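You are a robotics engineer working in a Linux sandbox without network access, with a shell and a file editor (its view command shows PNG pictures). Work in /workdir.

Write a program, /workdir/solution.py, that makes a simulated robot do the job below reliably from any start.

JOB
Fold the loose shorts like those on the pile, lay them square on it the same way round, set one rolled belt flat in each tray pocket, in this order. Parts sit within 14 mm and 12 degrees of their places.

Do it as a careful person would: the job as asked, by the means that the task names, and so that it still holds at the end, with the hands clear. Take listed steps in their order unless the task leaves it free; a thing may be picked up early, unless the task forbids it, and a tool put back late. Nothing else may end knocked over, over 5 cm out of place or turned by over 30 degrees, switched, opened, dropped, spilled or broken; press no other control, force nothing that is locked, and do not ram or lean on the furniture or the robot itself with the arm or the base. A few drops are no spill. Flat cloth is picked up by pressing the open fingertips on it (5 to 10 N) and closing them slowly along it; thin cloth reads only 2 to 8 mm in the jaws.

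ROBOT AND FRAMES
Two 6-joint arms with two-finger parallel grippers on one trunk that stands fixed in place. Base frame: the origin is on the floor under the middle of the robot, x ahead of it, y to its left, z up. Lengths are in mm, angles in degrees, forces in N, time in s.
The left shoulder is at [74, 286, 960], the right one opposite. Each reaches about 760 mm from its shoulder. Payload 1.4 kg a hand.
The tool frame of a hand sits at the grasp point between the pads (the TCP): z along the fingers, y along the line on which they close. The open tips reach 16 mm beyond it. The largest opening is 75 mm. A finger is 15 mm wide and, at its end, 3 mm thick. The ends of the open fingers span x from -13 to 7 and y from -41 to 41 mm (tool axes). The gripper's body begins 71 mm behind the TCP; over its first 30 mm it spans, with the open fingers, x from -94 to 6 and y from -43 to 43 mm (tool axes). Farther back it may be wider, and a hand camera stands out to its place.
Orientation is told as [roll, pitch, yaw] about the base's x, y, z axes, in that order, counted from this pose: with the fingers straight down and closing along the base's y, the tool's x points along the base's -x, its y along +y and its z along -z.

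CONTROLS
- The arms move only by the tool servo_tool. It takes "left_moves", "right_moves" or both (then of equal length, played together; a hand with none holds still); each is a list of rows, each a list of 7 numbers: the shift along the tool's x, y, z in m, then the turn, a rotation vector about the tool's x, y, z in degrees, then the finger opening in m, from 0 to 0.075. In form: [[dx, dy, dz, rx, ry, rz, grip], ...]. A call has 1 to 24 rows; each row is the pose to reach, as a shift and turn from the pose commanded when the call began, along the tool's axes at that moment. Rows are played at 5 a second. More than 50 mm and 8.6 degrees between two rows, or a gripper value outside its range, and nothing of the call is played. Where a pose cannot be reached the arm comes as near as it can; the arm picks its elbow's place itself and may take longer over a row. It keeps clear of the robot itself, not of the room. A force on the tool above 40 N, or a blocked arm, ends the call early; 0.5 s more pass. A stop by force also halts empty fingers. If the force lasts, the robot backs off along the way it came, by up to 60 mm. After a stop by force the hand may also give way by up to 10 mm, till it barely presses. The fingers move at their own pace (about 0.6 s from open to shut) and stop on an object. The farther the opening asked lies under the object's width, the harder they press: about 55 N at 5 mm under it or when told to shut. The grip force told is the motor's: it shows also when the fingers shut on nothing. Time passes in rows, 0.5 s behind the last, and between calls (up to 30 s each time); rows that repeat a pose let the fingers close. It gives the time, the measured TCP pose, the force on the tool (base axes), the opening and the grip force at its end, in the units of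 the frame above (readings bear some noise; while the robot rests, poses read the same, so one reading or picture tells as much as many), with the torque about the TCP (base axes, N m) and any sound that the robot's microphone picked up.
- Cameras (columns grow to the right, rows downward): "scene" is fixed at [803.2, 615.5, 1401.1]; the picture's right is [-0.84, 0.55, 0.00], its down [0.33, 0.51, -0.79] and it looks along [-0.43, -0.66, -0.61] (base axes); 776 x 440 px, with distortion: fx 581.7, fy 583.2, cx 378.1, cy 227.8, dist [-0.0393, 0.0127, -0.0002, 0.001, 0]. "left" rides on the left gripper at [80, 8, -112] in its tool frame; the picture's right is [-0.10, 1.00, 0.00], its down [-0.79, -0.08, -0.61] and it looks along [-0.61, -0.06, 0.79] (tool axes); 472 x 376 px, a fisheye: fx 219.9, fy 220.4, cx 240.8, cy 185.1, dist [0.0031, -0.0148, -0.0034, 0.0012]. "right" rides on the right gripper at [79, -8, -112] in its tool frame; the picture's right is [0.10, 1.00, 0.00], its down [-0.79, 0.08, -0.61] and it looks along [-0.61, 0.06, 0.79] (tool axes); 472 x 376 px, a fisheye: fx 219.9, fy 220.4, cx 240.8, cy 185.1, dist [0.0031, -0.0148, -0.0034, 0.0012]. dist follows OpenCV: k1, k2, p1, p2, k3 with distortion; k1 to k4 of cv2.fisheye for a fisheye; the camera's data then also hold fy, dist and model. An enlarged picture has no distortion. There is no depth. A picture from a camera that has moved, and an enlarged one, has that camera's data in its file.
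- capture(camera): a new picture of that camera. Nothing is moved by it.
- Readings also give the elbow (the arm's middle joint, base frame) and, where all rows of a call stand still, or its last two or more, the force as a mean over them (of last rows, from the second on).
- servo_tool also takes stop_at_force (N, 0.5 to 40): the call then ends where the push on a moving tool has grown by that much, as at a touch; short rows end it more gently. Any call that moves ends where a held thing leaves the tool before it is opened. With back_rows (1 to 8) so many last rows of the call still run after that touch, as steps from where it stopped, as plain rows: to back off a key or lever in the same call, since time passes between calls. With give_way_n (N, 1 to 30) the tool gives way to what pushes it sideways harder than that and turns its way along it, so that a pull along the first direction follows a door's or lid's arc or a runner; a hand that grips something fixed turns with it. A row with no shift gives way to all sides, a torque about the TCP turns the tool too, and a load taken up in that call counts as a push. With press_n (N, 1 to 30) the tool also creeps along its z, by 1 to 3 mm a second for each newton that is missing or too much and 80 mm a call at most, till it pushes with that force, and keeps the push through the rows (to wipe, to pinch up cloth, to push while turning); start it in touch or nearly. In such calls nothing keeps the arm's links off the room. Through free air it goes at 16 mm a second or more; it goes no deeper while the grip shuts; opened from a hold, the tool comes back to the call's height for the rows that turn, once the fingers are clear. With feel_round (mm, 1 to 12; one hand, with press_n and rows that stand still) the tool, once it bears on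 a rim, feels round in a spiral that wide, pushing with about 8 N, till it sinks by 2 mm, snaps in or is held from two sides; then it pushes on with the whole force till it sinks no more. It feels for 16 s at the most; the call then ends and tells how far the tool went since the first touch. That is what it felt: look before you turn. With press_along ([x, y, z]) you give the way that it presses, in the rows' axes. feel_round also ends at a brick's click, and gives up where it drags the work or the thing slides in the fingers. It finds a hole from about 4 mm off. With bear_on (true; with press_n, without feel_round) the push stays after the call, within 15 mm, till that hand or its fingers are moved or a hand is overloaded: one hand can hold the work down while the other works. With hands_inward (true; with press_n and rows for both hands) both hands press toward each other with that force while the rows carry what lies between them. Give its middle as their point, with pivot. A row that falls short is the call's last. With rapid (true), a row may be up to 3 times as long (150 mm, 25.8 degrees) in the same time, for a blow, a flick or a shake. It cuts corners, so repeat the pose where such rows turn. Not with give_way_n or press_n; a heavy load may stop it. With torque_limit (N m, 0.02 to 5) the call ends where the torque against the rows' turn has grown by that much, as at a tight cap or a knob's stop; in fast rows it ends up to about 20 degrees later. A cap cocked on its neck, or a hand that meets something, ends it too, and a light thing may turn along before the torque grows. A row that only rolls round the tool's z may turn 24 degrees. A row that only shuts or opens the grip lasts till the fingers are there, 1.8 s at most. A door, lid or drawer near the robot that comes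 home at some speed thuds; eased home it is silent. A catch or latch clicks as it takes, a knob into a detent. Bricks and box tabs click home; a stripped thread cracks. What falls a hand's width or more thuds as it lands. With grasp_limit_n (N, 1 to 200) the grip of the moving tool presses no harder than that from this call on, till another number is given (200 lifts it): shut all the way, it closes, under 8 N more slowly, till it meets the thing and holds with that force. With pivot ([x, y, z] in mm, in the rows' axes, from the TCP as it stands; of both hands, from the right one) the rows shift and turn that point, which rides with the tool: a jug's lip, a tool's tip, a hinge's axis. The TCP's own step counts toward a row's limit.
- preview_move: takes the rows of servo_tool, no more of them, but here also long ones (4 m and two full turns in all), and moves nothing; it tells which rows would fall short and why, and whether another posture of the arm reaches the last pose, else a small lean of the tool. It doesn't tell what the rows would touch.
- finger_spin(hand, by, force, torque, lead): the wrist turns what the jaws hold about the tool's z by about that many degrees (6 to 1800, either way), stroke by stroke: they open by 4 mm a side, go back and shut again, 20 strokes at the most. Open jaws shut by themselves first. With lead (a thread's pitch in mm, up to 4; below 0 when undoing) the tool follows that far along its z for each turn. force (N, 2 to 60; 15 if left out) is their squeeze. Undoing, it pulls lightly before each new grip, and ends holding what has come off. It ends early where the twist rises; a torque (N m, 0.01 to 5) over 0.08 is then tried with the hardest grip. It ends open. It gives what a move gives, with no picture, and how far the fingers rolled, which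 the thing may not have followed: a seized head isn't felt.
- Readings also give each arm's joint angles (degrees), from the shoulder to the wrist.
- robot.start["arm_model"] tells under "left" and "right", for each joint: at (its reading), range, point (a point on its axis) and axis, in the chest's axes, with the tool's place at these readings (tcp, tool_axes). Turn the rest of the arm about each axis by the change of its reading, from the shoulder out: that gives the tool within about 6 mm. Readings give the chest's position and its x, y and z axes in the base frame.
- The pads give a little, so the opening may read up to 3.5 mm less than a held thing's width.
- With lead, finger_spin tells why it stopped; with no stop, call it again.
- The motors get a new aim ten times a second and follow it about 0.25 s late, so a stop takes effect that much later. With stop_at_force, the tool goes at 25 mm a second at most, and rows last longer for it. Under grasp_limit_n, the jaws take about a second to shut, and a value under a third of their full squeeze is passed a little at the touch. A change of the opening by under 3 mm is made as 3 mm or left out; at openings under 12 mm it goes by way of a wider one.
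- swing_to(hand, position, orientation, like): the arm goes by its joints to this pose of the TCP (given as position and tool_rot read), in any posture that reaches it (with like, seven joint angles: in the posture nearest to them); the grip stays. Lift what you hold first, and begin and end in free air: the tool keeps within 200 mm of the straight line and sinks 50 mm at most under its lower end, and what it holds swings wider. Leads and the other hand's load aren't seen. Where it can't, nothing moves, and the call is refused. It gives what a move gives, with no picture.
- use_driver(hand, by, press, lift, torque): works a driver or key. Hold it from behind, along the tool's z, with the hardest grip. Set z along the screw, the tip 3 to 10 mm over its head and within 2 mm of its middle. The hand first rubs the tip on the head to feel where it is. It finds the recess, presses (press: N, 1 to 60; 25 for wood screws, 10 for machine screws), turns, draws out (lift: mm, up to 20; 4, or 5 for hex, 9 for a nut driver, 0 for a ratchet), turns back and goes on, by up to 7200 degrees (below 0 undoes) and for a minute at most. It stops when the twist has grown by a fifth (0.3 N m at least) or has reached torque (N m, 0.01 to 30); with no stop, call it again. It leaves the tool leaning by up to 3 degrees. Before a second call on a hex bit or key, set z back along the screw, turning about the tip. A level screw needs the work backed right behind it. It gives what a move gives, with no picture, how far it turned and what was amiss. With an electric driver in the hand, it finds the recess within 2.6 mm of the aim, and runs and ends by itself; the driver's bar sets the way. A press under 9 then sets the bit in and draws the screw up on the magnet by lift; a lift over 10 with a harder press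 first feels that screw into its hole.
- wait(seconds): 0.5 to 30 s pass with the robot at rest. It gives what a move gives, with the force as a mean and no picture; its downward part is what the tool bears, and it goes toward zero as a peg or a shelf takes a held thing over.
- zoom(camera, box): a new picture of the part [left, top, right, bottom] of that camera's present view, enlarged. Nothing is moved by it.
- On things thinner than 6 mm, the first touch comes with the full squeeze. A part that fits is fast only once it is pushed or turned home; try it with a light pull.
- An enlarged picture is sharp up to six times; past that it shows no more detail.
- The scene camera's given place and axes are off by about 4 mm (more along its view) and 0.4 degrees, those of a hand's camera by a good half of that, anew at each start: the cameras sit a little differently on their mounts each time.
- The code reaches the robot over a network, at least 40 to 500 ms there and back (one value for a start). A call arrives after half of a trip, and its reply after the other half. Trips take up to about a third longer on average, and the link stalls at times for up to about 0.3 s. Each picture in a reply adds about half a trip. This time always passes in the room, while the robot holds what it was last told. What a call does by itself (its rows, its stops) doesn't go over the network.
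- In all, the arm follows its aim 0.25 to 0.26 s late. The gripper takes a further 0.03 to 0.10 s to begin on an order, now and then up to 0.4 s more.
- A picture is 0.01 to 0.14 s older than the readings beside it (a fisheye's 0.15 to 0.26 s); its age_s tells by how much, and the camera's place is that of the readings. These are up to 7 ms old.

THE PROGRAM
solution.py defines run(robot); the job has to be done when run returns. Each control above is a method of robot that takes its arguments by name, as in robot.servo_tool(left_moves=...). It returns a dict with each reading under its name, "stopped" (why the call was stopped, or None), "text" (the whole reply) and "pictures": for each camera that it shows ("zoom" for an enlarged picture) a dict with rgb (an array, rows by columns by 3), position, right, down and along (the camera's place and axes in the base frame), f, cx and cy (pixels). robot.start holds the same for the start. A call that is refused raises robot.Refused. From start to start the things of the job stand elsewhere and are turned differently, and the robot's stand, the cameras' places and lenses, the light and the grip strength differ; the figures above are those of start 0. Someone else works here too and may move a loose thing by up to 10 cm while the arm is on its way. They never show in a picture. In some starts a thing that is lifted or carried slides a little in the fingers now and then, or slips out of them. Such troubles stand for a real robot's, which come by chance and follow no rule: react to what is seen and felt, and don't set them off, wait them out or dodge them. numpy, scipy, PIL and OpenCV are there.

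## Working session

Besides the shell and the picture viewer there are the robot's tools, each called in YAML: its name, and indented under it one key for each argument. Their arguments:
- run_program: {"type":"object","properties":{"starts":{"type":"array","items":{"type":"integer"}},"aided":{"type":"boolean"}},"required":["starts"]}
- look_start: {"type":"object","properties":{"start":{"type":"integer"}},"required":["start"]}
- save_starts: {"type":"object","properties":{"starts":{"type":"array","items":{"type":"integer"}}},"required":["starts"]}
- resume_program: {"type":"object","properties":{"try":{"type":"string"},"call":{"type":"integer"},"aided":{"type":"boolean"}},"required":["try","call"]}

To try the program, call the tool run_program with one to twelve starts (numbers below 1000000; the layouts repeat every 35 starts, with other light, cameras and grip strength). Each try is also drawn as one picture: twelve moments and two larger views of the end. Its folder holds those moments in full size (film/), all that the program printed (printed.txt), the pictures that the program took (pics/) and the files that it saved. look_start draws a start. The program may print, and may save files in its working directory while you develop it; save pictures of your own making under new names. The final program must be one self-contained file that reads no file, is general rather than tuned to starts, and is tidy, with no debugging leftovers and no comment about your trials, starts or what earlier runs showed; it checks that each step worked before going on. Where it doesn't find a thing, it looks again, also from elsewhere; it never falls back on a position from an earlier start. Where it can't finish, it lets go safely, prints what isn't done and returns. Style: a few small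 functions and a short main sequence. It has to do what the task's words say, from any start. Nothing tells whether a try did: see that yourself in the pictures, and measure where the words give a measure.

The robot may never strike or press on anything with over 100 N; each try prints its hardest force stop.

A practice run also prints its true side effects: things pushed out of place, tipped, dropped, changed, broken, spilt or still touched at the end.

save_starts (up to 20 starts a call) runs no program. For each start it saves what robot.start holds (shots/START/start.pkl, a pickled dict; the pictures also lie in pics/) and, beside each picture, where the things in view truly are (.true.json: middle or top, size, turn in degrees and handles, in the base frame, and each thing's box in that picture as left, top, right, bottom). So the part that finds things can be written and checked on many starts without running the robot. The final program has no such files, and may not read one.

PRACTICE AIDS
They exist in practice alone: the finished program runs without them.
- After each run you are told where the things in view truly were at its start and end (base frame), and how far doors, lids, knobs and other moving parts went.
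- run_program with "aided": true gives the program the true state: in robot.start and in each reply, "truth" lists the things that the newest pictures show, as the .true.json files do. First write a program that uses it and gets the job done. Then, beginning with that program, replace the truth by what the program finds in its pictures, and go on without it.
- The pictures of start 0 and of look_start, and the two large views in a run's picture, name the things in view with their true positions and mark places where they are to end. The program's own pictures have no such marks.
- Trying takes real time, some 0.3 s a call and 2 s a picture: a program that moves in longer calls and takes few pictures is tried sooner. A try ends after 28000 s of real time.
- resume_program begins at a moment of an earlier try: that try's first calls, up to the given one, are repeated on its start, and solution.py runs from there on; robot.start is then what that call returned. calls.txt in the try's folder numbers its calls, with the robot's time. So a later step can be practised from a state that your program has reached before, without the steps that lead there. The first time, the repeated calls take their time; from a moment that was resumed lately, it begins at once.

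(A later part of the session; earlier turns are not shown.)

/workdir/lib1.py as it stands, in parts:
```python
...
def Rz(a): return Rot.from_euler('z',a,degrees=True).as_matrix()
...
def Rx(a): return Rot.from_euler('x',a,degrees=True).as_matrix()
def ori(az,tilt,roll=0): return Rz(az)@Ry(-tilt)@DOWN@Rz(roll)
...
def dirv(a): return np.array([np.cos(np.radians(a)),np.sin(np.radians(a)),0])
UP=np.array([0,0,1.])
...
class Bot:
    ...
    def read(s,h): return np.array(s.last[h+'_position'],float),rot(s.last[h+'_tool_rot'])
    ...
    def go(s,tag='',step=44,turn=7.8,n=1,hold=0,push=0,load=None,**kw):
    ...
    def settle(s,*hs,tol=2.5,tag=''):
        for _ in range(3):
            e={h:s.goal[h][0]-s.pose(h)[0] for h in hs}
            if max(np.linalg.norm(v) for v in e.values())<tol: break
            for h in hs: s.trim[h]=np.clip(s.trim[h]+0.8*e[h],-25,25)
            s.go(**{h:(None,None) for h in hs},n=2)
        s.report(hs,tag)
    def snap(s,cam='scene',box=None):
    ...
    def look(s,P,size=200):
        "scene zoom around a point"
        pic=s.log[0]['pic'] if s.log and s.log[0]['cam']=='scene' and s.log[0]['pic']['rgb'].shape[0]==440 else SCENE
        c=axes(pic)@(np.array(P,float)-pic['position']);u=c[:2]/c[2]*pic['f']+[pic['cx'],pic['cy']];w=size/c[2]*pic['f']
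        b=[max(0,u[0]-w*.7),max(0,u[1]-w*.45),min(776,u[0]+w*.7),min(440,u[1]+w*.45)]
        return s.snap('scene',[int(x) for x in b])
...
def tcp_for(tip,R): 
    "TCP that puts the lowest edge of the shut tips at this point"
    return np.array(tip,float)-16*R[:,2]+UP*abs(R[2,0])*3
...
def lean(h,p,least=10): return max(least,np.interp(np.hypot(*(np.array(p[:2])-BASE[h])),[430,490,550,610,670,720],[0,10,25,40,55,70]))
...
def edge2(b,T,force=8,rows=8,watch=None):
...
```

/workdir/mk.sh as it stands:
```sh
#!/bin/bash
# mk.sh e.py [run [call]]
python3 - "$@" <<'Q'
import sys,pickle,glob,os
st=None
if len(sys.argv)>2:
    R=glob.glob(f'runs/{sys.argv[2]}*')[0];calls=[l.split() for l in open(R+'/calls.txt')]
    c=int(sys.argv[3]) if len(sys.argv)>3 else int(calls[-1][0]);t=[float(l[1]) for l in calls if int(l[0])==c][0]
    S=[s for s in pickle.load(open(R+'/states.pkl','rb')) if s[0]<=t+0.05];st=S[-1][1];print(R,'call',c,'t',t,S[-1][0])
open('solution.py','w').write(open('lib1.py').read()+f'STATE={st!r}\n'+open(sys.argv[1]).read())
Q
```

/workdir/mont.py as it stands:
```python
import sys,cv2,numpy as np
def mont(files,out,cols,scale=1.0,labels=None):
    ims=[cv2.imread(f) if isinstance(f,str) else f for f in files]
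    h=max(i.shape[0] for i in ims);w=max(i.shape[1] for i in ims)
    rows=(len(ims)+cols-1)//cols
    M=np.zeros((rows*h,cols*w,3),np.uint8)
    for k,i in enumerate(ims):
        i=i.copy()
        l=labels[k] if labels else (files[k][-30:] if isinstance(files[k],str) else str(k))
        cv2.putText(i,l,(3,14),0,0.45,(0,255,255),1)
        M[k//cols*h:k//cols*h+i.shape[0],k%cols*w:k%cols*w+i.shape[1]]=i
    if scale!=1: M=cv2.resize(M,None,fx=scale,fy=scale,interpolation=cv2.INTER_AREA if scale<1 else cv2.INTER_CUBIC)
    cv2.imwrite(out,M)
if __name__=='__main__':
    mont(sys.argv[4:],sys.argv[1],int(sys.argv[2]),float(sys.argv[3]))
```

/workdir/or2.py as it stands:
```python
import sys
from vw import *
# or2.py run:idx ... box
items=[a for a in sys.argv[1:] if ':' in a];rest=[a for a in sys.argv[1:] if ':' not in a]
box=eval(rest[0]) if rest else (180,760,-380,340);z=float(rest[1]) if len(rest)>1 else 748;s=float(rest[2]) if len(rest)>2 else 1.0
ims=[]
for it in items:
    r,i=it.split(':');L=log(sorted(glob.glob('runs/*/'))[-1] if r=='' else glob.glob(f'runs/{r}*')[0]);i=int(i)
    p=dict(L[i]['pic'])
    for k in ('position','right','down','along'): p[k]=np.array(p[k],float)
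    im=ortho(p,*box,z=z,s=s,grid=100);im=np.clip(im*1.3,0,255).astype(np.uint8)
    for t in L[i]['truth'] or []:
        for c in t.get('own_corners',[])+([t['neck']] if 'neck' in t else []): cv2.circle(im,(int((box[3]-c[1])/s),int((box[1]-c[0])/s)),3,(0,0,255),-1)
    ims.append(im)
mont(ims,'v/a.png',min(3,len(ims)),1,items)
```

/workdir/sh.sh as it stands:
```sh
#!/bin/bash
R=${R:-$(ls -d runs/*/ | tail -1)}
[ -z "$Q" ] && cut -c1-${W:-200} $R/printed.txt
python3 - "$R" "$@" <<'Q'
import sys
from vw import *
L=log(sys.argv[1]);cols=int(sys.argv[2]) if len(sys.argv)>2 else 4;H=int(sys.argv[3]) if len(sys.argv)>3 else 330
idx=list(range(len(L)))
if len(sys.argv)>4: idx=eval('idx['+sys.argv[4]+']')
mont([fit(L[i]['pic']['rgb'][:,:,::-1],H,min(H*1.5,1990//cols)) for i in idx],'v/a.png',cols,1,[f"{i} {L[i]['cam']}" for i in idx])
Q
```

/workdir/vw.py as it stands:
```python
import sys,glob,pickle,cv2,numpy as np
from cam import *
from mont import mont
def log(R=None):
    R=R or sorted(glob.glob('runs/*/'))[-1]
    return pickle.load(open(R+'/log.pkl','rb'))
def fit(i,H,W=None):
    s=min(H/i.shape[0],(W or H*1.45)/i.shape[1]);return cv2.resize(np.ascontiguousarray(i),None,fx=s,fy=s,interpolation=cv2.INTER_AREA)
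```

View /workdir/v/a.png

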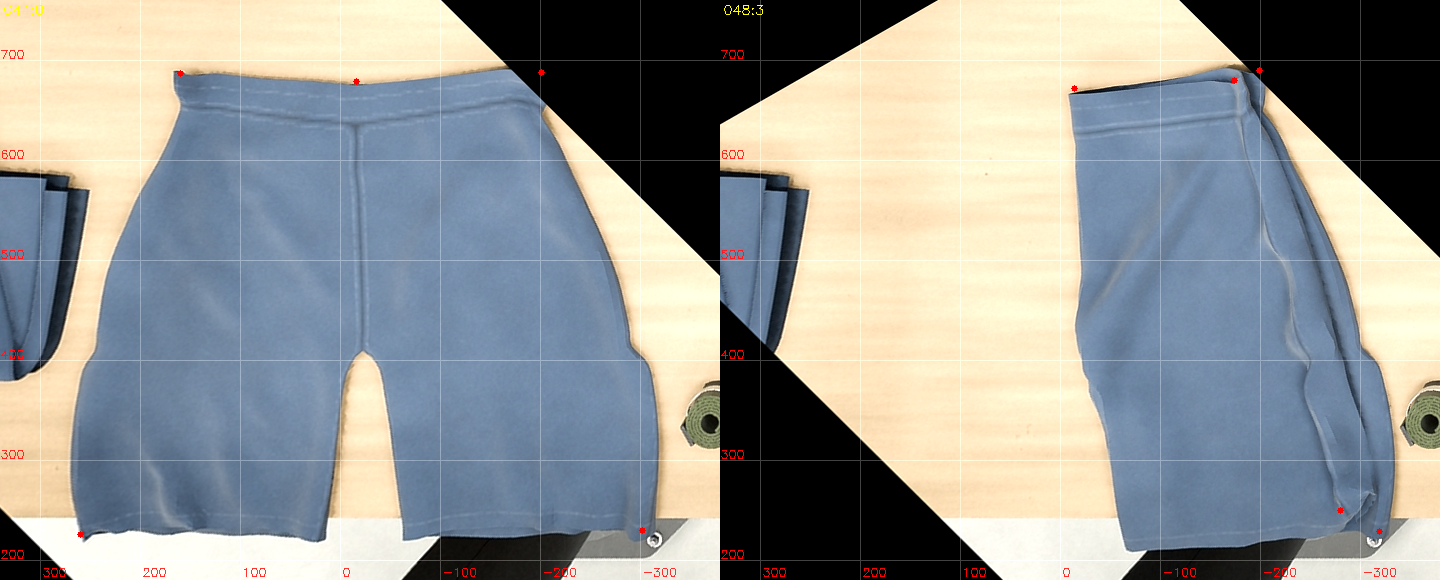

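```bash
cd /workdir; cat > e33.py <<'E'
def run(robot):
    b=Bot(robot)
    C=[412,-27,741];S=[412,-280,741]
    edge2(b,dict(left=(C,ori(-10,22),46,[0,1,0],10),right=(S,ori(5,12),54,[0,-1,0],14)),watch=None)
    b.look(S,250)
    yc=-60
    def both(x,z,t,w=131): return ([x,yc+w,z],ori(-15,t)),([x,yc-w,z],ori(15,t))
    P=[both(470,900,25),both(560,1030,42),both(650,1050,50)]
    b.go(left=[p[0] for p in P],right=[p[1] for p in P],step=30,load=1.8,hold=4,tag='hang');b.look([640,yc,900],400)
    P=[both(640,1015,48),both(570,975,42),both(380,790,18),both(340,772,15)]
    b.go(left=[p[0] for p in P],right=[p[1] for p in P],step=25,load=0,hold=1,tag='laid');b.look([450,yc,740],400)
    b.go(right=(None,None,25),n=1,hold=1)
    b.go(right=[([335,yc-140,850],None),([300,-450,1000],ori(0,15))])
    b.look([450,yc,740],400)
E
./mk.sh e33.py 048
```

```text
runs/048_start5 call 65 t 140.4 140.0
```

resume_program:
  try: "048_start5"
  call: 65
  aided: true

```text
start 5: the program ran to its end; ended at 181 s after 14 calls; force stops 0; side effects: none; picture: runs/049_start5/film.png
truly, at the start (base frame, mm): blue work shorts middle [489.0, 44.0, 773.0], its own corners (two of the hem, then the upper outer ends) [[443.0, 60.0, 741.0], [441.0, -54.0, 741.0], [548.0, -76.0, 747.0], [583.0, 44.0, 742.0]], the middle of its top edge [511.0, -30.0, 741.0], 18% lying open; orange tray middle [680.0, -356.0, 751.0], turned -85.0 degrees; rolled belt middle [352.0, -369.0, 758.0], turned -151.0 degrees; rolled belt middle [323.0, -481.0, 758.0], turned -66.0 degrees; rolled belt middle [530.0, -169.0, 758.0], turned -95.0 degrees; rolled belt middle [359.0, -256.0, 758.0], turned -165.0 degrees; clip body middle [320.0, -560.0, 759.0], turned -86.0 degrees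; clip body middle [405.0, -564.0, 759.0], turned -97.0 degrees; clip body middle [490.0, -568.0, 759.0], turned -81.0 degrees; lot tag middle [565.0, -560.0, 759.0], turned -82.0 degrees
truly, at the end (base frame, mm): blue work shorts middle [520.0, -180.0, 755.0], its own corners (two of the hem, then the upper outer ends) [[440.0, -259.0, 748.0], [418.0, -265.0, 742.0], [619.0, -292.0, 785.0], [629.0, -270.0, 769.0]], the middle of its top edge [715.0, -152.0, 742.0], 30% lying open; orange tray middle [680.0, -356.0, 751.0], turned -85.0 degrees; rolled belt middle [352.0, -369.0, 758.0], turned -151.0 degrees; rolled belt middle [323.0, -481.0, 758.0], turned -66.0 degrees; rolled belt middle [519.0, -452.0, 758.0], turned -128.0 degrees; rolled belt middle [428.0, -453.0, 758.0], turned 165.0 degrees; clip body middle [320.0, -560.0, 759.0], turned -86.0 degrees; clip body middle [405.0, -564.0, 759.0], turned -97.0 degrees; clip body middle [490.0, -568.0, 759.0], turned -81.0 degrees; lot tag middle [565.0, -560.0, 759.0], turned -82.0 degrees; folded work shorts middle [523.0, 420.0, 748.0], turned -95.0 degrees; folded work shorts middle [532.0, 429.0, 764.0], turned -93.0 degrees
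press t=150.1 l p=[405.7 -19.9 756.7] e=[-1.   2.9 -4.8] re=[ 0.2 -0.   0.2] F=[-4.4, 2.0, 9.2] w=44.5 q=[40 42 99  9 91 32]
press t=150.1 r p=[ 406.9 -283.2  763.3] e=[-2.1  1.1 -0.4] re=[-0.1  0.  -0. ] F=[2.3, -1.0, 10.7] w=53.6 q=[ -3  35 112  24  75  -4]
pinch t=163.2 l p=[403.1 -10.6 752.2] e=[-3.6 12.2 -9.3] re=[2.3 0.6 0.5] F=[-2.3, 2.4, 8.4] w=0.0 q=[ 40  42 100  11  92  31]
pinch t=163.2 r p=[ 403.4 -284.4  759.3] e=[-5.7 -0.  -4.4] re=[-0.5  1.  -0. ] F=[-1.0, -0.5, 7.7] w=7.5 q=[ -3  36 112  24  75  -4]
raise t=164.9 l p=[407.3 -18.6 773.4] e=[ 0.7  4.2 -8.2] re=[ 0.6 -0.1  0.3] F=[0.0, -0.5, -1.5] w=0.0 q=[40 40 98 13 91 31]
raise t=164.9 r p=[ 402.6 -280.9  776.7] e=[-6.4  3.5 -7. ] re=[0.8 1.2 0.2] F=[-0.5, 0.9, -2.0] w=3.1 q=[ -4  33 111  27  74  -4]
   T [[252, -280, 748], [232, -322, 756], [689, -199, 754], [675, -169, 762]] neck [673.0, -15.0, 742.0] open 0.48 top 776.0
hang t=170.3 l p=[ 650.5   68.8 1069.8] e=[ 0.5 -2.2 19.8] re=[-2.9 -8.1  0.1] F=[-2.7, 0.3, -1.3] w=0.0 q=[23 48 30 39 96  4]
hang t=170.3 r p=[ 644.1 -189.3 1050.6] e=[-5.9  1.7  0.6] re=[ 0.6  1.  -0.1] F=[-1.5, 0.1, -1.5] w=3.1 q=[10 46 33 51 87 -1]
   T [[578, -209, 896], [558, -247, 905], [772, -257, 806], [766, -218, 801]] neck [713.0, -105.0, 741.0] open 0.13 top 1057.0
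laid t=175.7 l p=[340.6  70.4 770.1] e=[ 0.6 -0.6 -1.9] re=[-0.  -0.4  0.3] F=[3.4, -1.5, -0.1] w=0.0 q=[ 40  29 117  17  96  23]
laid t=175.7 r p=[ 348.5 -184.   776.8] e=[8.5 7.  4.8] re=[ 1.  -2.1 -0. ] F=[3.8, -0.8, 0.7] w=3.1 q=[ 22  22 129  13  93   8]
   T [[439, -258, 749], [418, -265, 742], [619, -293, 785], [629, -269, 770]] neck [715.0, -152.0, 742.0] open 0.3 top 786.0
   T [[440, -259, 748], [418, -265, 742], [619, -292, 785], [629, -270, 769]] neck [715.0, -152.0, 742.0] open 0.3 top 785.0
```

```bash
cd /workdir; Q=1 ./sh.sh 2 440
```

```text
(no output)
```

View /workdir/v/a.png

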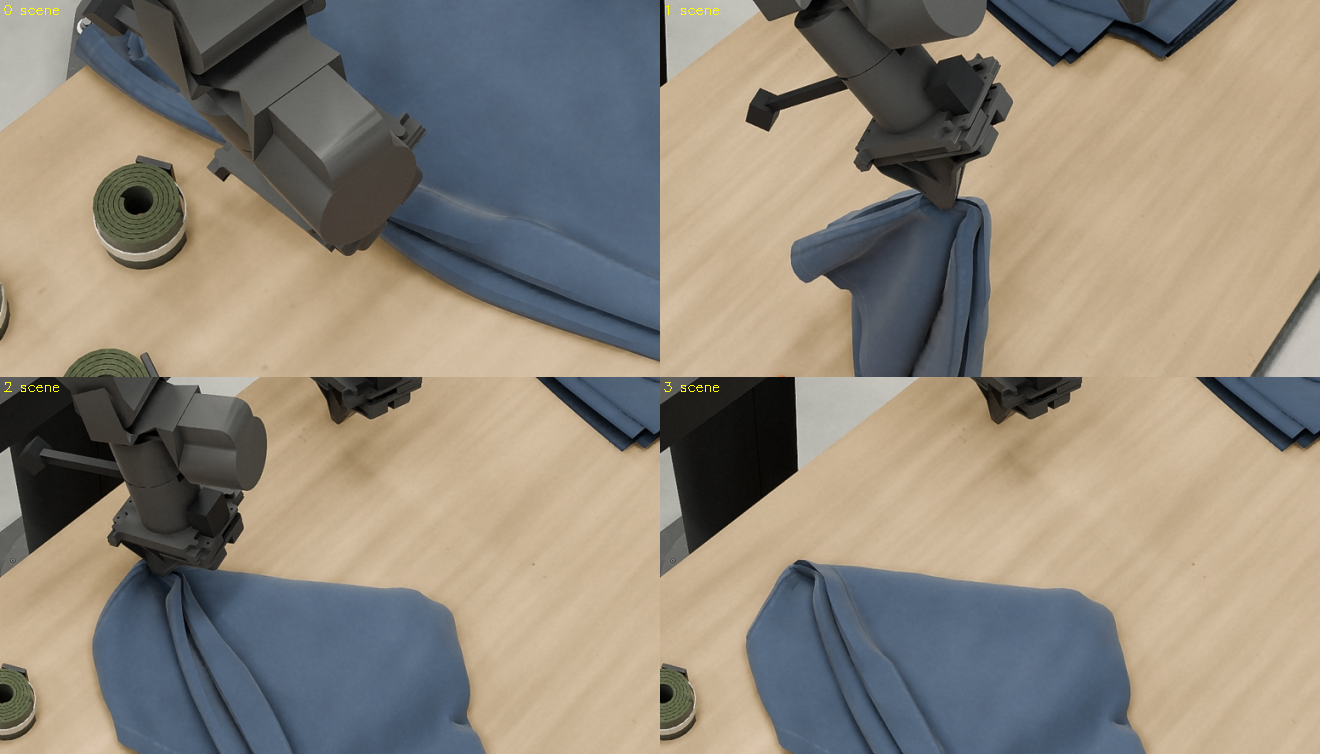

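```bash
cd /workdir; cat > e34.py <<'E'
def run(robot):
    b=Bot(robot)
    C=[412,-30,748];S=[412,-282,741]
    RC=ori(-80,5)
    edge2(b,dict(left=(C,RC,36,[1,0,0],0),right=(S,ori(5,12),52,[0,-1,0],11)),watch=None,rows=6)
    b.look([410,-100,740],300)
    if min(b.last['left_gripper_width'],b.last['right_gripper_width'])<1: return
    yc=-60
    def both(x,z,t,w=131): return ([x,yc+w,z],ori(-15,t)@Rz(65)),([x,yc-w,z],ori(15,t))
    P=[both(470,900,25),both(560,1030,42),both(630,1050,50)]
    b.go(left=[p[0] for p in P],right=[p[1] for p in P],step=30,load=1.8,hold=4,tag='hang');b.look([640,yc,900],400)
    P=[both(620,1015,48),both(570,975,42),both(380,790,25),both(340,772,25)]
    b.go(left=[p[0] for p in P],right=[p[1] for p in P],step=25,load=0,hold=1,tag='laid');b.look([450,yc,740],400)
    b.go(right=(None,None,25),n=1,hold=1)
    b.go(right=[([325,yc-140,850],None),([300,-450,1000],ori(0,15))])
    b.look([450,yc,740],400)
E
python3 -c "
STATE=None
exec(open('lib1.py').read())
print(ori(-80,5).round(2)); print((ori(-15,5)@Rz(65)).round(2))"; ./mk.sh e34.py 048
```

```text
[[-0.2  1.   0. ]
 [ 1.   0.2 -0.1]
 [-0.1  0.  -1. ]]
[[-0.2  1.   0.1]
 [ 1.   0.2 -0. ]
 [-0.   0.1 -1. ]]
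runs/048_start5 call 65 t 140.4 140.0
```

resume_program:
  try: "048_start5"
  call: 65
  aided: true

```text
start 5: the program ran to its end; ended at 175 s after 16 calls; force stops 0; side effects: work shorts is still touched; picture: runs/050_start5/film.png
truly, at the start (base frame, mm): blue work shorts middle [489.0, 44.0, 773.0], its own corners (two of the hem, then the upper outer ends) [[443.0, 60.0, 741.0], [441.0, -54.0, 741.0], [548.0, -76.0, 747.0], [583.0, 44.0, 742.0]], the middle of its top edge [511.0, -30.0, 741.0], 18% lying open; orange tray middle [680.0, -356.0, 751.0], turned -85.0 degrees; rolled belt middle [352.0, -369.0, 758.0], turned -151.0 degrees; rolled belt middle [323.0, -481.0, 758.0], turned -66.0 degrees; rolled belt middle [530.0, -169.0, 758.0], turned -95.0 degrees; rolled belt middle [359.0, -256.0, 758.0], turned -165.0 degrees; clip body middle [320.0, -560.0, 759.0], turned -86.0 degrees; clip body middle [405.0, -564.0, 759.0], turned -97.0 degrees; clip body middle [490.0, -568.0, 759.0], turned -81.0 degrees; lot tag middle [565.0, -560.0, 759.0], turned -82.0 degrees
truly, at the end (base frame, mm): blue work shorts middle [463.0, -68.0, 753.0], its own corners (two of the hem, then the upper outer ends) [[436.0, -189.0, 747.0], [458.0, -248.0, 749.0], [632.0, -143.0, 746.0], [614.0, -69.0, 761.0]], the middle of its top edge [617.0, 53.0, 742.0], 33% lying open; orange tray middle [680.0, -356.0, 751.0], turned -85.0 degrees; rolled belt middle [352.0, -369.0, 758.0], turned -151.0 degrees; rolled belt middle [323.0, -481.0, 758.0], turned -66.0 degrees; rolled belt middle [519.0, -452.0, 758.0], turned -128.0 degrees; rolled belt middle [428.0, -453.0, 758.0], turned 165.0 degrees; clip body middle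 [320.0, -560.0, 759.0], turned -86.0 degrees; clip body middle [405.0, -564.0, 759.0], turned -97.0 degrees; clip body middle [490.0, -568.0, 759.0], turned -81.0 degrees; lot tag middle [565.0, -560.0, 759.0], turned -82.0 degrees; folded work shorts middle [523.0, 420.0, 748.0], turned -95.0 degrees; folded work shorts middle [532.0, 429.0, 764.0], turned -93.0 degrees
press t=153.1 l p=[407.8 -24.6 754. ] e=[ -3.9   4.  -10.2] re=[0.6 0.7 0.4] F=[-7.0, 5.9, 4.6] w=36.4 q=[ 45  62  59  52  87 -35]
press t=153.1 r p=[ 408.1 -287.4  762. ] e=[-0.8 -1.8 -0.4] re=[-0.1  0.3  0. ] F=[-2.1, 0.6, 7.5] w=51.7 q=[ -3  35 111  24  77  -4]
pinch t=157.2 l p=[403.7 -25.4 753.6] e=[ -8.    3.2 -10.6] re=[0.6 1.7 0.3] F=[-1.7, 1.6, 3.1] w=1.8 q=[ 45  62  58  53  86 -35]
pinch t=157.2 r p=[ 401.2 -283.7  759.7] e=[-7.8  1.9 -2.7] re=[0.9 1.7 0.1] F=[-1.3, 0.7, 6.7] w=3.1 q=[ -3  35 112  24  77  -4]
raise t=158.9 l p=[407.5 -28.9 779.8] e=[-4.2 -0.3 -4.4] re=[0.2 0.5 0.3] F=[8.2, -7.1, -2.8] w=1.8 q=[ 45  60  56  56  87 -34]
raise t=158.9 r p=[ 405.9 -283.5  781.8] e=[-3.   2.1 -0.7] re=[1.1 1.1 0.2] F=[4.7, 2.0, -3.0] w=2.9 q=[ -3  32 110  28  76  -4]
   T [[253, -278, 747], [234, -322, 755], [688, -200, 754], [673, -171, 762]] neck [673.0, -15.0, 744.0] open 0.47 top 783.0
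hang t=164.2 l p=[ 629.1   69.3 1055.8] e=[-0.9 -1.7  5.8] re=[-0.7 -0.9 -0.1] F=[0.7, 0.0, -0.5] w=1.8 q=[ 28  43  42  41 100 -57]
hang t=164.2 r p=[ 626.6 -184.9 1056.6] e=[-3.4  6.1  6.6] re=[ 1.1 -0.4 -0.1] F=[-5.5, -0.5, -3.3] w=2.9 q=[10 38 48 44 87  0]
   T [[581, -172, 892], [564, -220, 892], [636, -147, 781], [689, -87, 817]] neck [644.0, 47.0, 804.0] open 0.11 top 1068.0
laid t=169.4 l p=[343.6  66.8 770.5] e=[ 3.6 -4.2 -1.5] re=[-0.6 -1.   0.1] F=[2.0, -1.0, -0.4] w=1.8 q=[ 50  27 127   1 104 -33]
laid t=169.4 r p=[ 344.8 -182.9  777.8] e=[4.8 8.1 5.8] re=[ 1.3 -1.1 -0.1] F=[2.2, -0.5, -0.2] w=2.9 q=[ 23  16 139  -1  94   9]
   T [[435, -188, 747], [457, -248, 749], [632, -143, 746], [614, -69, 761]] neck [617.0, 53.0, 742.0] open 0.33 top 780.0
   T [[436, -189, 747], [458, -248, 749], [632, -143, 746], [614, -69, 762]] neck [616.0, 53.0, 742.0] open 0.33 top 784.0
```

```bash
cd /workdir; Q=1 ./sh.sh 2 440
```

```text
(no output)
```

View /workdir/v/a.png

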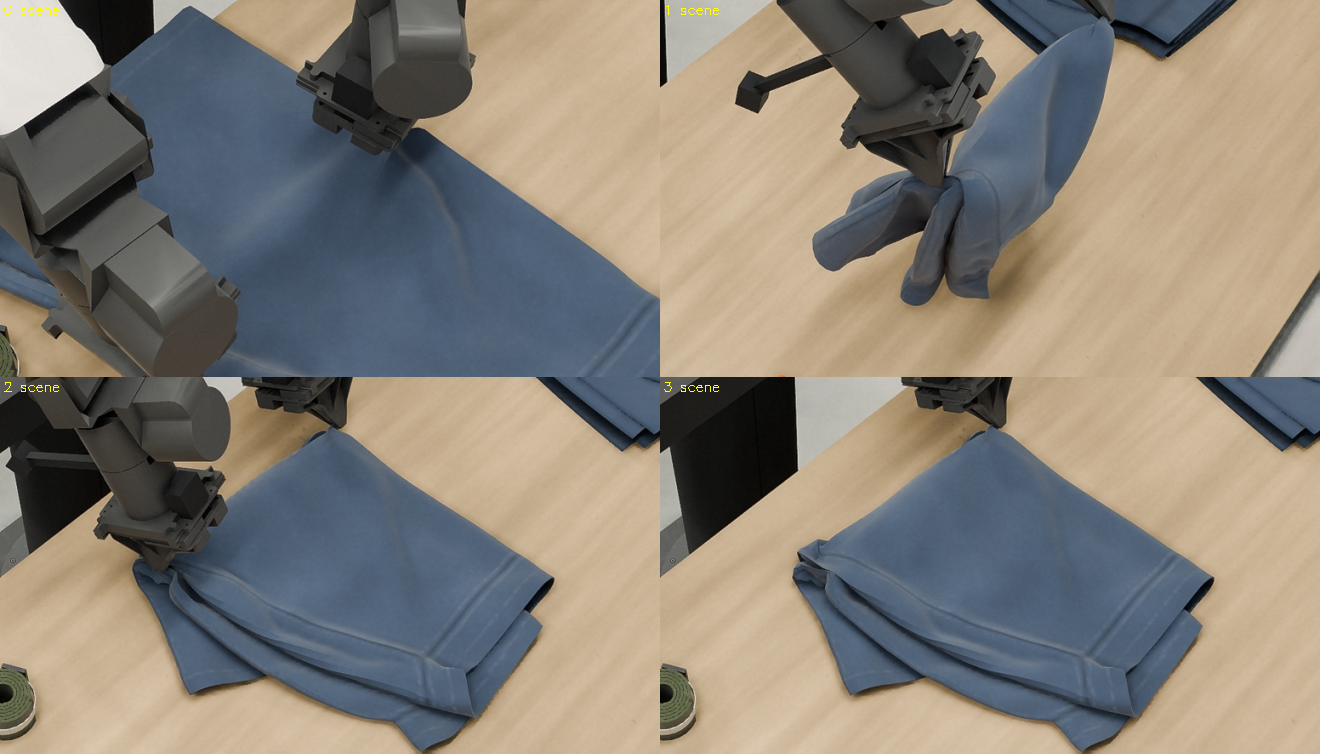

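```bash
cd /workdir; python3 or2.py 050:3 "(280,700,-300,120)" 760 0.7; cp v/a.png v/b.png; python3 or2.py 046:3 "(300,720,220,640)" 772 0.7; python3 mont.py v/a.png 2 1 v/b.png v/a.png
```

```text
(no output)
```

View /workdir/v/a.png

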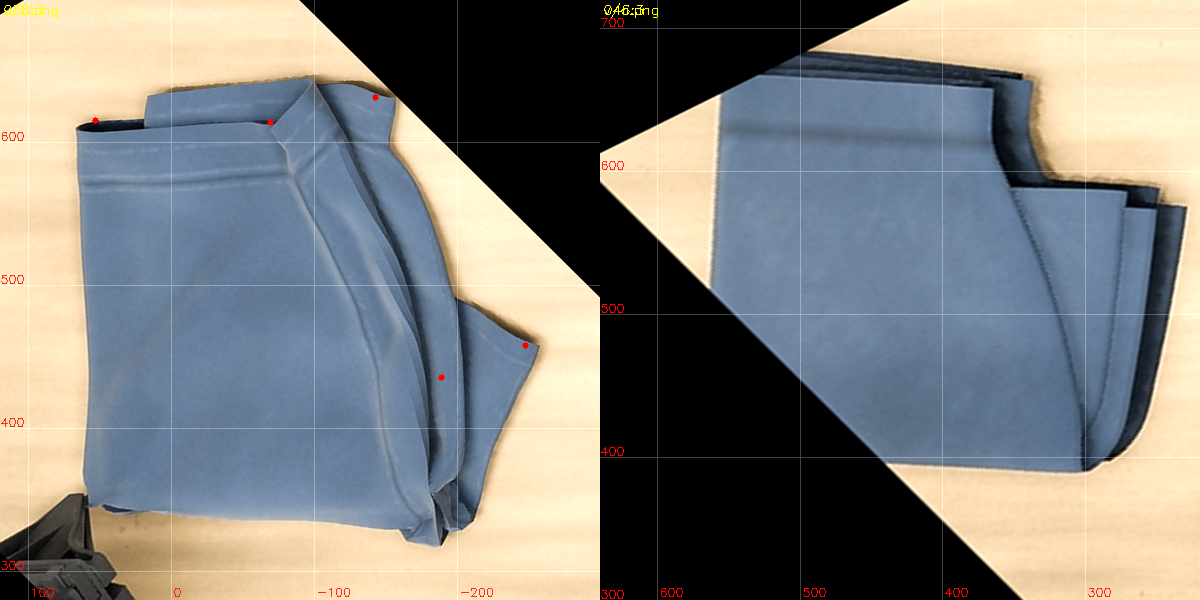

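```bash
cd /workdir; cat >> lib1.py <<'E'
def scoop_ori(inward,bank,tilt,h):
    "fingers lean by bank toward inward (azimuth) and by tilt along the edge, away from the robot; jaws close across the edge"
    s=1 if np.sin(np.radians(inward))>0 else -1
    return Rz(inward-90*s)@Rx(s*bank)@ori(0,tilt)
def low_tip(R,w):
    "offset from the TCP to the tip of the lower finger"
    return 16*R[:,2]-np.sign(R[2,1])*(w/2+2)*R[:,1]-UP*abs(R[2,0])*4
def scoop(b,T,force=3,w=26,before=15,depth=25,watch=None):
    "T: hand -> (edge point, inward azimuth, bank, tilt)"
    R={h:scoop_ori(*t[1:],h) for h,t in T.items()}
    def at(h,s,dz,g): return (np.array(T[h][0],float)+dirv(T[h][1])*s+UP*dz-low_tip(R[h],g),R[h],g)
    b.go(**{h:[at(h,-before,90,w),at(h,-before,25,w)] for h in T},hold=1);b.settle(*T)
    b.go(**{h:at(h,-before,0,w) for h in T},n=5,hold=1,push=force,tag='down')
    if watch: watch()
    b.go(**{h:at(h,depth,0,w) for h in T},n=8,hold=1,push=force,tag='slide')
    if watch: watch()
    b.go(**{h:at(h,depth,2,0) for h in T},n=4,hold=2,push=1,tag='shut')
    b.go(**{h:at(h,depth-10,20,0) for h in T},n=3,tag='raise')
    if watch: watch()
    for h in T: b.trim[h][:]=0
    return R
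E
cat > e35.py <<'E'
def run(robot):
    b=Bot(robot)
    C=[422,-18,740];S=[428,-288,740]
    def watch(): b.look(C,90);b.snap('left',[170,100,310,210]);b.snap('right',[170,100,310,210])
    R=scoop(b,dict(left=(C,-90,50,0),right=(S,90,50,0)),watch=watch)
E
python3 -c "
STATE=None
exec(open('lib1.py').read())
np.set_printoptions(precision=2)
for a in (-90,90): R=scoop_ori(a,50,10,'left');print(R,low_tip(R,26))"; ./mk.sh e35.py 048
```

```text
[[-0.98  0.    0.17]
 [-0.13  0.64 -0.75]
 [-0.11 -0.77 -0.63]] [  2.78  -2.43 -22.07]
[[-0.98  0.    0.17]
 [ 0.13  0.64  0.75]
 [-0.11  0.77 -0.63]] [  2.78   2.43 -22.07]
runs/048_start5 call 65 t 140.4 140.0
```

resume_program:
  try: "048_start5"
  call: 65
  aided: true

```text
start 5: the program ran to its end; ended at 161 s after 16 calls; force stops 0; side effects: work shorts is still touched; picture: runs/051_start5/film.png
truly, at the start (base frame, mm): blue work shorts middle [489.0, 44.0, 773.0], its own corners (two of the hem, then the upper outer ends) [[443.0, 60.0, 741.0], [441.0, -54.0, 741.0], [548.0, -76.0, 747.0], [583.0, 44.0, 742.0]], the middle of its top edge [511.0, -30.0, 741.0], 18% lying open; orange tray middle [680.0, -356.0, 751.0], turned -85.0 degrees; rolled belt middle [352.0, -369.0, 758.0], turned -151.0 degrees; rolled belt middle [323.0, -481.0, 758.0], turned -66.0 degrees; rolled belt middle [530.0, -169.0, 758.0], turned -95.0 degrees; rolled belt middle [359.0, -256.0, 758.0], turned -165.0 degrees; clip body middle [320.0, -560.0, 759.0], turned -86.0 degrees; clip body middle [405.0, -564.0, 759.0], turned -97.0 degrees; clip body middle [490.0, -568.0, 759.0], turned -81.0 degrees; lot tag middle [565.0, -560.0, 759.0], turned -82.0 degrees
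truly, at the end (base frame, mm): blue work shorts middle [454.0, -150.0, 748.0], its own corners (two of the hem, then the upper outer ends) [[251.0, -280.0, 747.0], [230.0, -320.0, 754.0], [687.0, -200.0, 754.0], [676.0, -175.0, 762.0]], the middle of its top edge [673.0, -15.0, 744.0], 48% lying open; orange tray middle [680.0, -356.0, 751.0], turned -85.0 degrees; rolled belt middle [352.0, -369.0, 758.0], turned -151.0 degrees; rolled belt middle [323.0, -481.0, 758.0], turned -66.0 degrees; rolled belt middle [519.0, -452.0, 758.0], turned -128.0 degrees; rolled belt middle [428.0, -453.0, 758.0], turned 165.0 degrees; clip body middle [405.0, -564.0, 759.0], turned -97.0 degrees; clip body middle [490.0, -568.0, 759.0], turned -81.0 degrees; clip body middle [320.0, -560.0, 759.0], turned -86.0 degrees; lot tag middle [565.0, -560.0, 759.0], turned -82.0 degrees
down t=149.5 l p=[415.5   5.2 756.1] e=[-6.5  5.6 -5.6] re=[2.  0.9 0.6] F=[-6.0, 2.5, 3.9] w=24.4 q=[23 51 99  3 47 33]
down t=149.5 r p=[ 430.5 -307.7  763.8] e=[ 2.5 -2.1  2.1] re=[-0.7 -0.2  0.6] F=[-2.0, 1.4, 4.7] w=24.7 q=[-17  63  74  64  45 -25]
   T [[250, -280, 747], [229, -319, 755], [690, -199, 753], [680, -174, 761]] neck [672.0, -14.0, 744.0] open 0.49 top 779.0
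slide t=153.7 l p=[417.1 -31.  756.4] e=[-4.9  9.4 -5.4] re=[2.4 0.5 0.6] F=[-1.7, 2.1, 2.3] w=24.7 q=[28 53 94  2 49 38]
slide t=153.7 r p=[ 435.7 -285.5  763.7] e=[  7.7 -19.9   1.9] re=[-2.5 -1.7 -0.8] F=[2.8, -9.5, 10.6] w=24.7 q=[-14  59  80  54  45 -18]
   T [[250, -280, 747], [229, -319, 755], [690, -199, 753], [680, -174, 761]] neck [672.0, -14.0, 744.0] open 0.48 top 784.0
shut t=157.3 l p=[419.4 -30.1 752.5] e=[-2.6  1.9 -1.3] re=[ 1.3 -0.3  0.6] F=[0.6, -1.7, 0.2] w=1.8 q=[27 54 95  0 48 37]
shut t=157.3 r p=[ 429.9 -274.2  759.5] e=[ 1.9 -0.2  5.7] re=[ 0.4  0.1 -0.3] F=[-1.4, 0.3, 3.2] w=2.3 q=[-13  61  80  56  43 -18]
raise t=158.8 l p=[419.3 -22.7 769.8] e=[-2.7 -0.7 -2. ] re=[0.3 0.2 0.3] F=[6.4, -3.9, -4.3] w=1.8 q=[26 51 96  2 47 37]
raise t=158.8 r p=[ 427.8 -282.7  767.4] e=[-0.2  1.3 -4.4] re=[0.4 0.2 0.1] F=[1.7, 0.4, -2.8] w=2.3 q=[-14  60  79  59  43 -21]
   T [[251, -280, 747], [230, -320, 754], [687, -200, 754], [676, -175, 762]] neck [673.0, -15.0, 744.0] open 0.48 top 787.0
```

```bash
cd /workdir; Q=1 ./sh.sh 3 300
```

```text
(no output)
```

View /workdir/v/a.png

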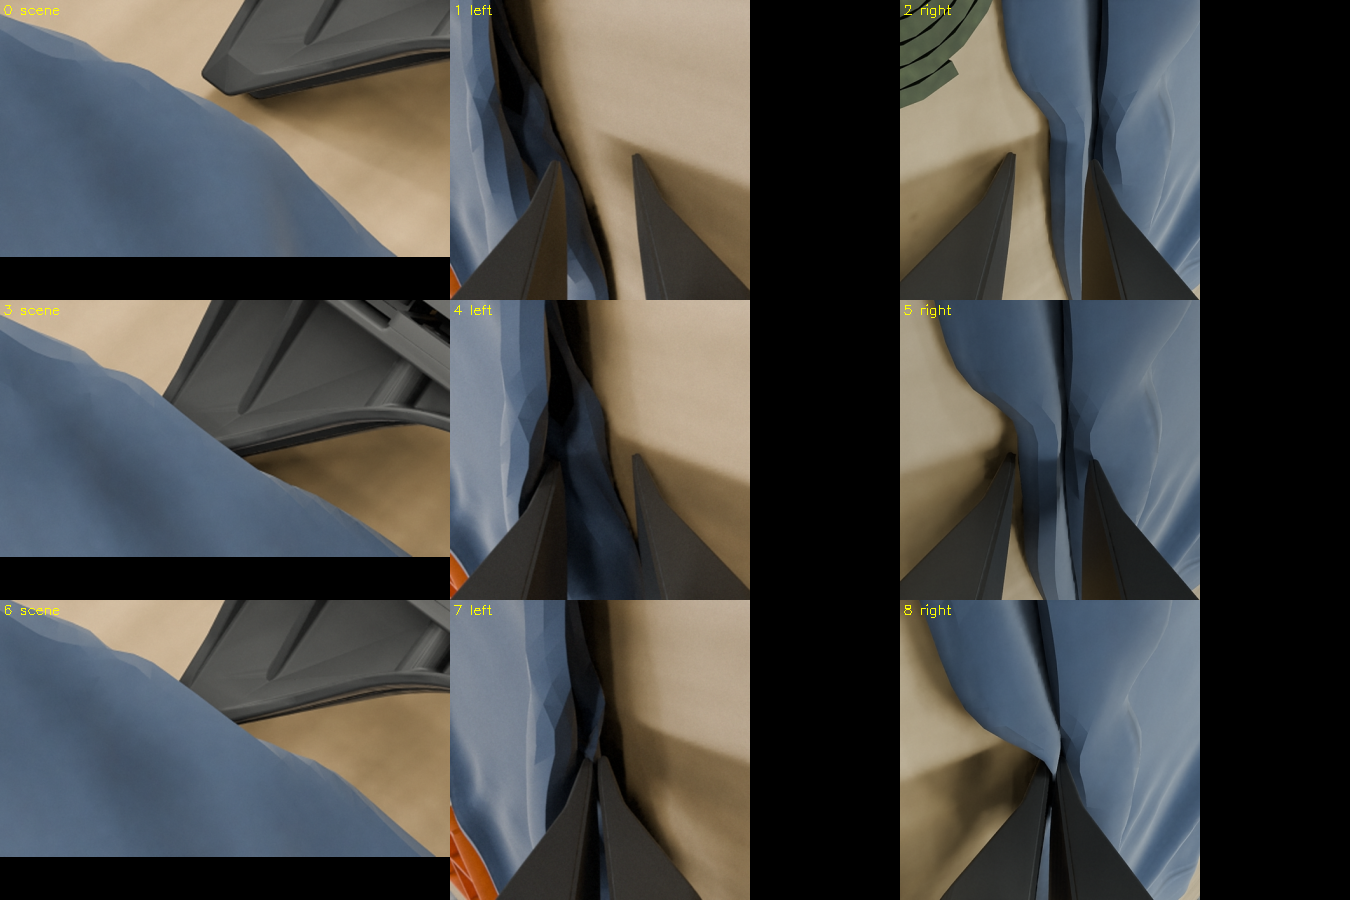

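```bash
cd /workdir; cat > e36.py <<'E'
def run(robot):
    b=Bot(robot)
    C=[422,-18,739];S=[428,-288,743]
    def watch(): b.snap('left',[150,80,330,220]);b.snap('right',[150,80,330,220])
    R=scoop(b,dict(left=(C,-90,45,0),right=(S,90,45,0)),w=52,depth=22,force=2,watch=watch)
    if min(b.last['left_gripper_width'],b.last['right_gripper_width'])<1: return
    yc=-60
    def both(x,z,t,w=132): return ([x,yc+w,z],scoop_ori(-90,40,t,0)),([x,yc-w,z],scoop_ori(90,40,t,0))
    P=[both(470,900,20),both(560,1030,45),both(610,1050,55)]
    b.go(left=[p[0] for p in P],right=[p[1] for p in P],step=30,load=1.8,hold=4,tag='hang');b.look([620,yc,900],400)
    P=[both(600,1015,50),both(550,975,42),both(360,790,5),both(325,772,0)]
    b.go(left=[p[0] for p in P],right=[p[1] for p in P],step=25,load=0,hold=1,tag='laid');b.look([450,yc,740],400)
    b.go(right=(None,None,20),n=1,hold=1)
    b.go(right=[([320,yc-175,800],None),([320,yc-195,850],None),([300,-450,1000],ori(0,15))])
    b.look([450,yc,740],400)
E
./mk.sh e36.py 048
```

```text
runs/048_start5 call 65 t 140.4 140.0
```

resume_program:
  try: "048_start5"
  call: 65
  aided: true

```text
start 5: the program ran to its end; ended at 174 s after 20 calls; force stops 0; side effects: work shorts is still touched; picture: runs/052_start5/film.png
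truly, at the start (base frame, mm): blue work shorts middle [489.0, 44.0, 773.0], its own corners (two of the hem, then the upper outer ends) [[443.0, 60.0, 741.0], [441.0, -54.0, 741.0], [548.0, -76.0, 747.0], [583.0, 44.0, 742.0]], the middle of its top edge [511.0, -30.0, 741.0], 18% lying open; orange tray middle [680.0, -356.0, 751.0], turned -85.0 degrees; rolled belt middle [352.0, -369.0, 758.0], turned -151.0 degrees; rolled belt middle [323.0, -481.0, 758.0], turned -66.0 degrees; rolled belt middle [530.0, -169.0, 758.0], turned -95.0 degrees; rolled belt middle [359.0, -256.0, 758.0], turned -165.0 degrees; clip body middle [320.0, -560.0, 759.0], turned -86.0 degrees; clip body middle [405.0, -564.0, 759.0], turned -97.0 degrees; clip body middle [490.0, -568.0, 759.0], turned -81.0 degrees; lot tag middle [565.0, -560.0, 759.0], turned -82.0 degrees
truly, at the end (base frame, mm): blue work shorts middle [413.0, -57.0, 753.0], its own corners (two of the hem, then the upper outer ends) [[409.0, -170.0, 747.0], [481.0, -217.0, 742.0], [546.0, -120.0, 742.0], [574.0, -58.0, 759.0]], the middle of its top edge [531.0, 73.0, 741.0], 34% lying open; orange tray middle [680.0, -356.0, 751.0], turned -85.0 degrees; rolled belt middle [352.0, -369.0, 758.0], turned -151.0 degrees; rolled belt middle [323.0, -481.0, 758.0], turned -66.0 degrees; rolled belt middle [519.0, -452.0, 758.0], turned -128.0 degrees; rolled belt middle [428.0, -453.0, 758.0], turned 165.0 degrees; clip body middle [320.0, -560.0, 759.0], turned -86.0 degrees; clip body middle [405.0, -564.0, 759.0], turned -97.0 degrees; clip body middle [490.0, -568.0, 759.0], turned -81.0 degrees; lot tag middle [565.0, -560.0, 759.0], turned -82.0 degrees; folded work shorts middle [523.0, 420.0,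 748.0], turned -95.0 degrees; folded work shorts middle [532.0, 429.0, 764.0], turned -93.0 degrees
down t=149.5 l p=[420.3  -9.  766.2] e=[-1.7  2.5 -3.9] re=[1.3 0.5 0.5] F=[-2.4, 0.8, 3.1] w=52.5 q=[26 50 94 10 51 33]
down t=149.5 r p=[ 429.2 -294.8  773.5] e=[ 1.2 -0.2 -0.7] re=[-0.3 -0.3  0.4] F=[0.7, 0.4, 3.9] w=52.8 q=[-14  57  80  58  48 -19]
   T [[250, -280, 747], [229, -319, 755], [690, -199, 753], [680, -174, 761]] neck [672.0, -14.0, 744.0] open 0.49 top 777.0
slide t=153.2 l p=[421.3 -45.2 766.9] e=[-0.7  3.3 -3.3] re=[ 1.5 -0.2  0.4] F=[2.9, -0.1, 0.0] w=52.5 q=[30 52 89  9 53 38]
slide t=153.2 r p=[ 434.3 -271.8  773.1] e=[  6.3 -14.3  -1. ] re=[-1.9 -1.2 -0.5] F=[2.1, -5.0, 3.9] w=52.8 q=[-11  54  84  51  49 -13]
   T [[250, -280, 747], [229, -319, 755], [690, -199, 753], [680, -174, 761]] neck [672.0, -14.0, 744.0] open 0.48 top 779.0
shut t=156.3 l p=[421.5 -34.  752.7] e=[-0.5 -3.9 -1. ] re=[ 0.3 -0.2  0.3] F=[-0.6, -0.8, 2.4] w=6.5 q=[28 54 91  6 52 37]
shut t=156.3 r p=[ 428.3 -269.4  762.6] e=[0.3 6.5 4.9] re=[ 1.5  0.4 -0.3] F=[-1.8, 1.3, 3.2] w=3.6 q=[-12  58  83  53  46 -15]
raise t=157.7 l p=[421.7 -31.  771.1] e=[ -0.3 -10.9  -0.7] re=[-1.  -0.7 -0.5] F=[6.0, -6.5, -4.9] w=6.5 q=[28 51 92  7 50 35]
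raise t=157.7 r p=[ 425.5 -274.7  771.2] e=[-2.5 11.2 -4.5] re=[2.  1.  0.1] F=[2.4, 2.1, -2.8] w=3.6 q=[-12  57  82  56  46 -17]
   T [[253, -273, 747], [233, -321, 755], [687, -200, 755], [672, -171, 762]] neck [673.0, -15.0, 743.0] open 0.48 top 789.0
hang t=163.3 l p=[ 603.    58.5 1058.1] e=[ -7.  -13.5   8.1] re=[-1.5 -1.  -2.5] F=[-1.6, -1.4, -1.3] w=6.2 q=[19 25 80  6 82 42]
hang t=163.3 r p=[ 602.4 -173.7 1058. ] e=[-7.6 18.3  8. ] re=[ 1.8 -0.5  3.2] F=[-3.7, 2.4, -1.9] w=3.6 q=[ 4 23 83 11 70 38]
   T [[552, -162, 884], [558, -211, 866], [595, -114, 837], [670, -59, 869]] neck [612.0, 76.0, 864.0] open 0.13 top 1088.0
laid t=168.5 l p=[330.7  63.7 776.9] e=[ 5.7 -8.3  4.9] re=[-2.  -1.2 -0.1] F=[0.9, -2.6, 1.5] w=6.2 q=[ 22  32 127  -1  52  27]
laid t=168.5 r p=[ 327.4 -181.5  780.4] e=[ 2.4 10.5  8.4] re=[ 2.4 -0.6 -0.3] F=[0.4, 3.3, 2.0] w=3.6 q=[  1  33 124  21  49   3]
   T [[408, -170, 747], [480, -217, 742], [546, -120, 742], [573, -58, 760]] neck [531.0, 73.0, 741.0] open 0.34 top 795.0
   T [[409, -170, 747], [481, -217, 742], [546, -120, 742], [574, -58, 759]] neck [531.0, 73.0, 741.0] open 0.34 top 794.0
```

```bash
cd /workdir; Q=1 ./sh.sh 3 320
```

```text
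(no output)
```

View /workdir/v/a.png

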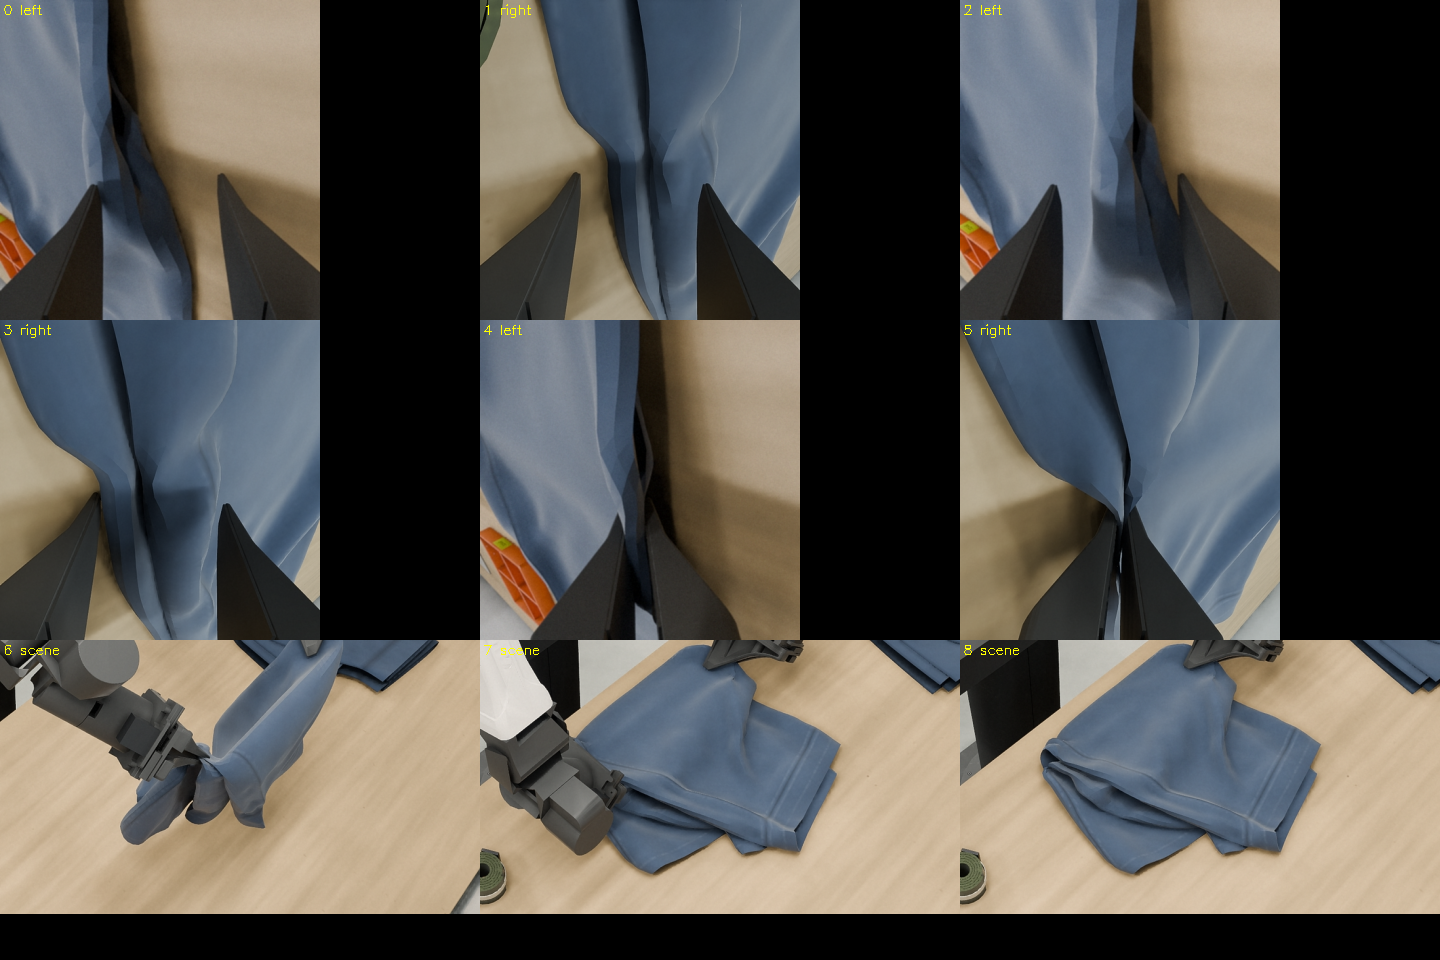

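```bash
cd /workdir; cat > e37.py <<'E'
def run(robot):
    b=Bot(robot)
    for x,y in ((450,-265),(560,-225),(330,-295)):
        R=Rx(-20)@ori(0,lean('right',(x,y),5))
        p=np.array([x,y,742+13.])
        b.go(right=[(tcp_for(p+[0,75,60],R),R,0)],hold=1)
        b.go(right=[(tcp_for(p+[0,75,0],R),R,0)],n=3,hold=1);b.settle('right',tol=1.5,tag='low')
        b.go(right=[(tcp_for(p+[0,-45,0],R),R,0)],step=20,hold=1,tag='swept')
        b.go(right=[(tcp_for(p+[0,-45,70],R),R,0),([300,-450,1000],ori(0,15))]);b.trim['right'][:]=0
        b.look([450,-170,740],420)
E
./mk.sh e37.py 048
```

```text
runs/048_start5 call 65 t 140.4 140.0
```

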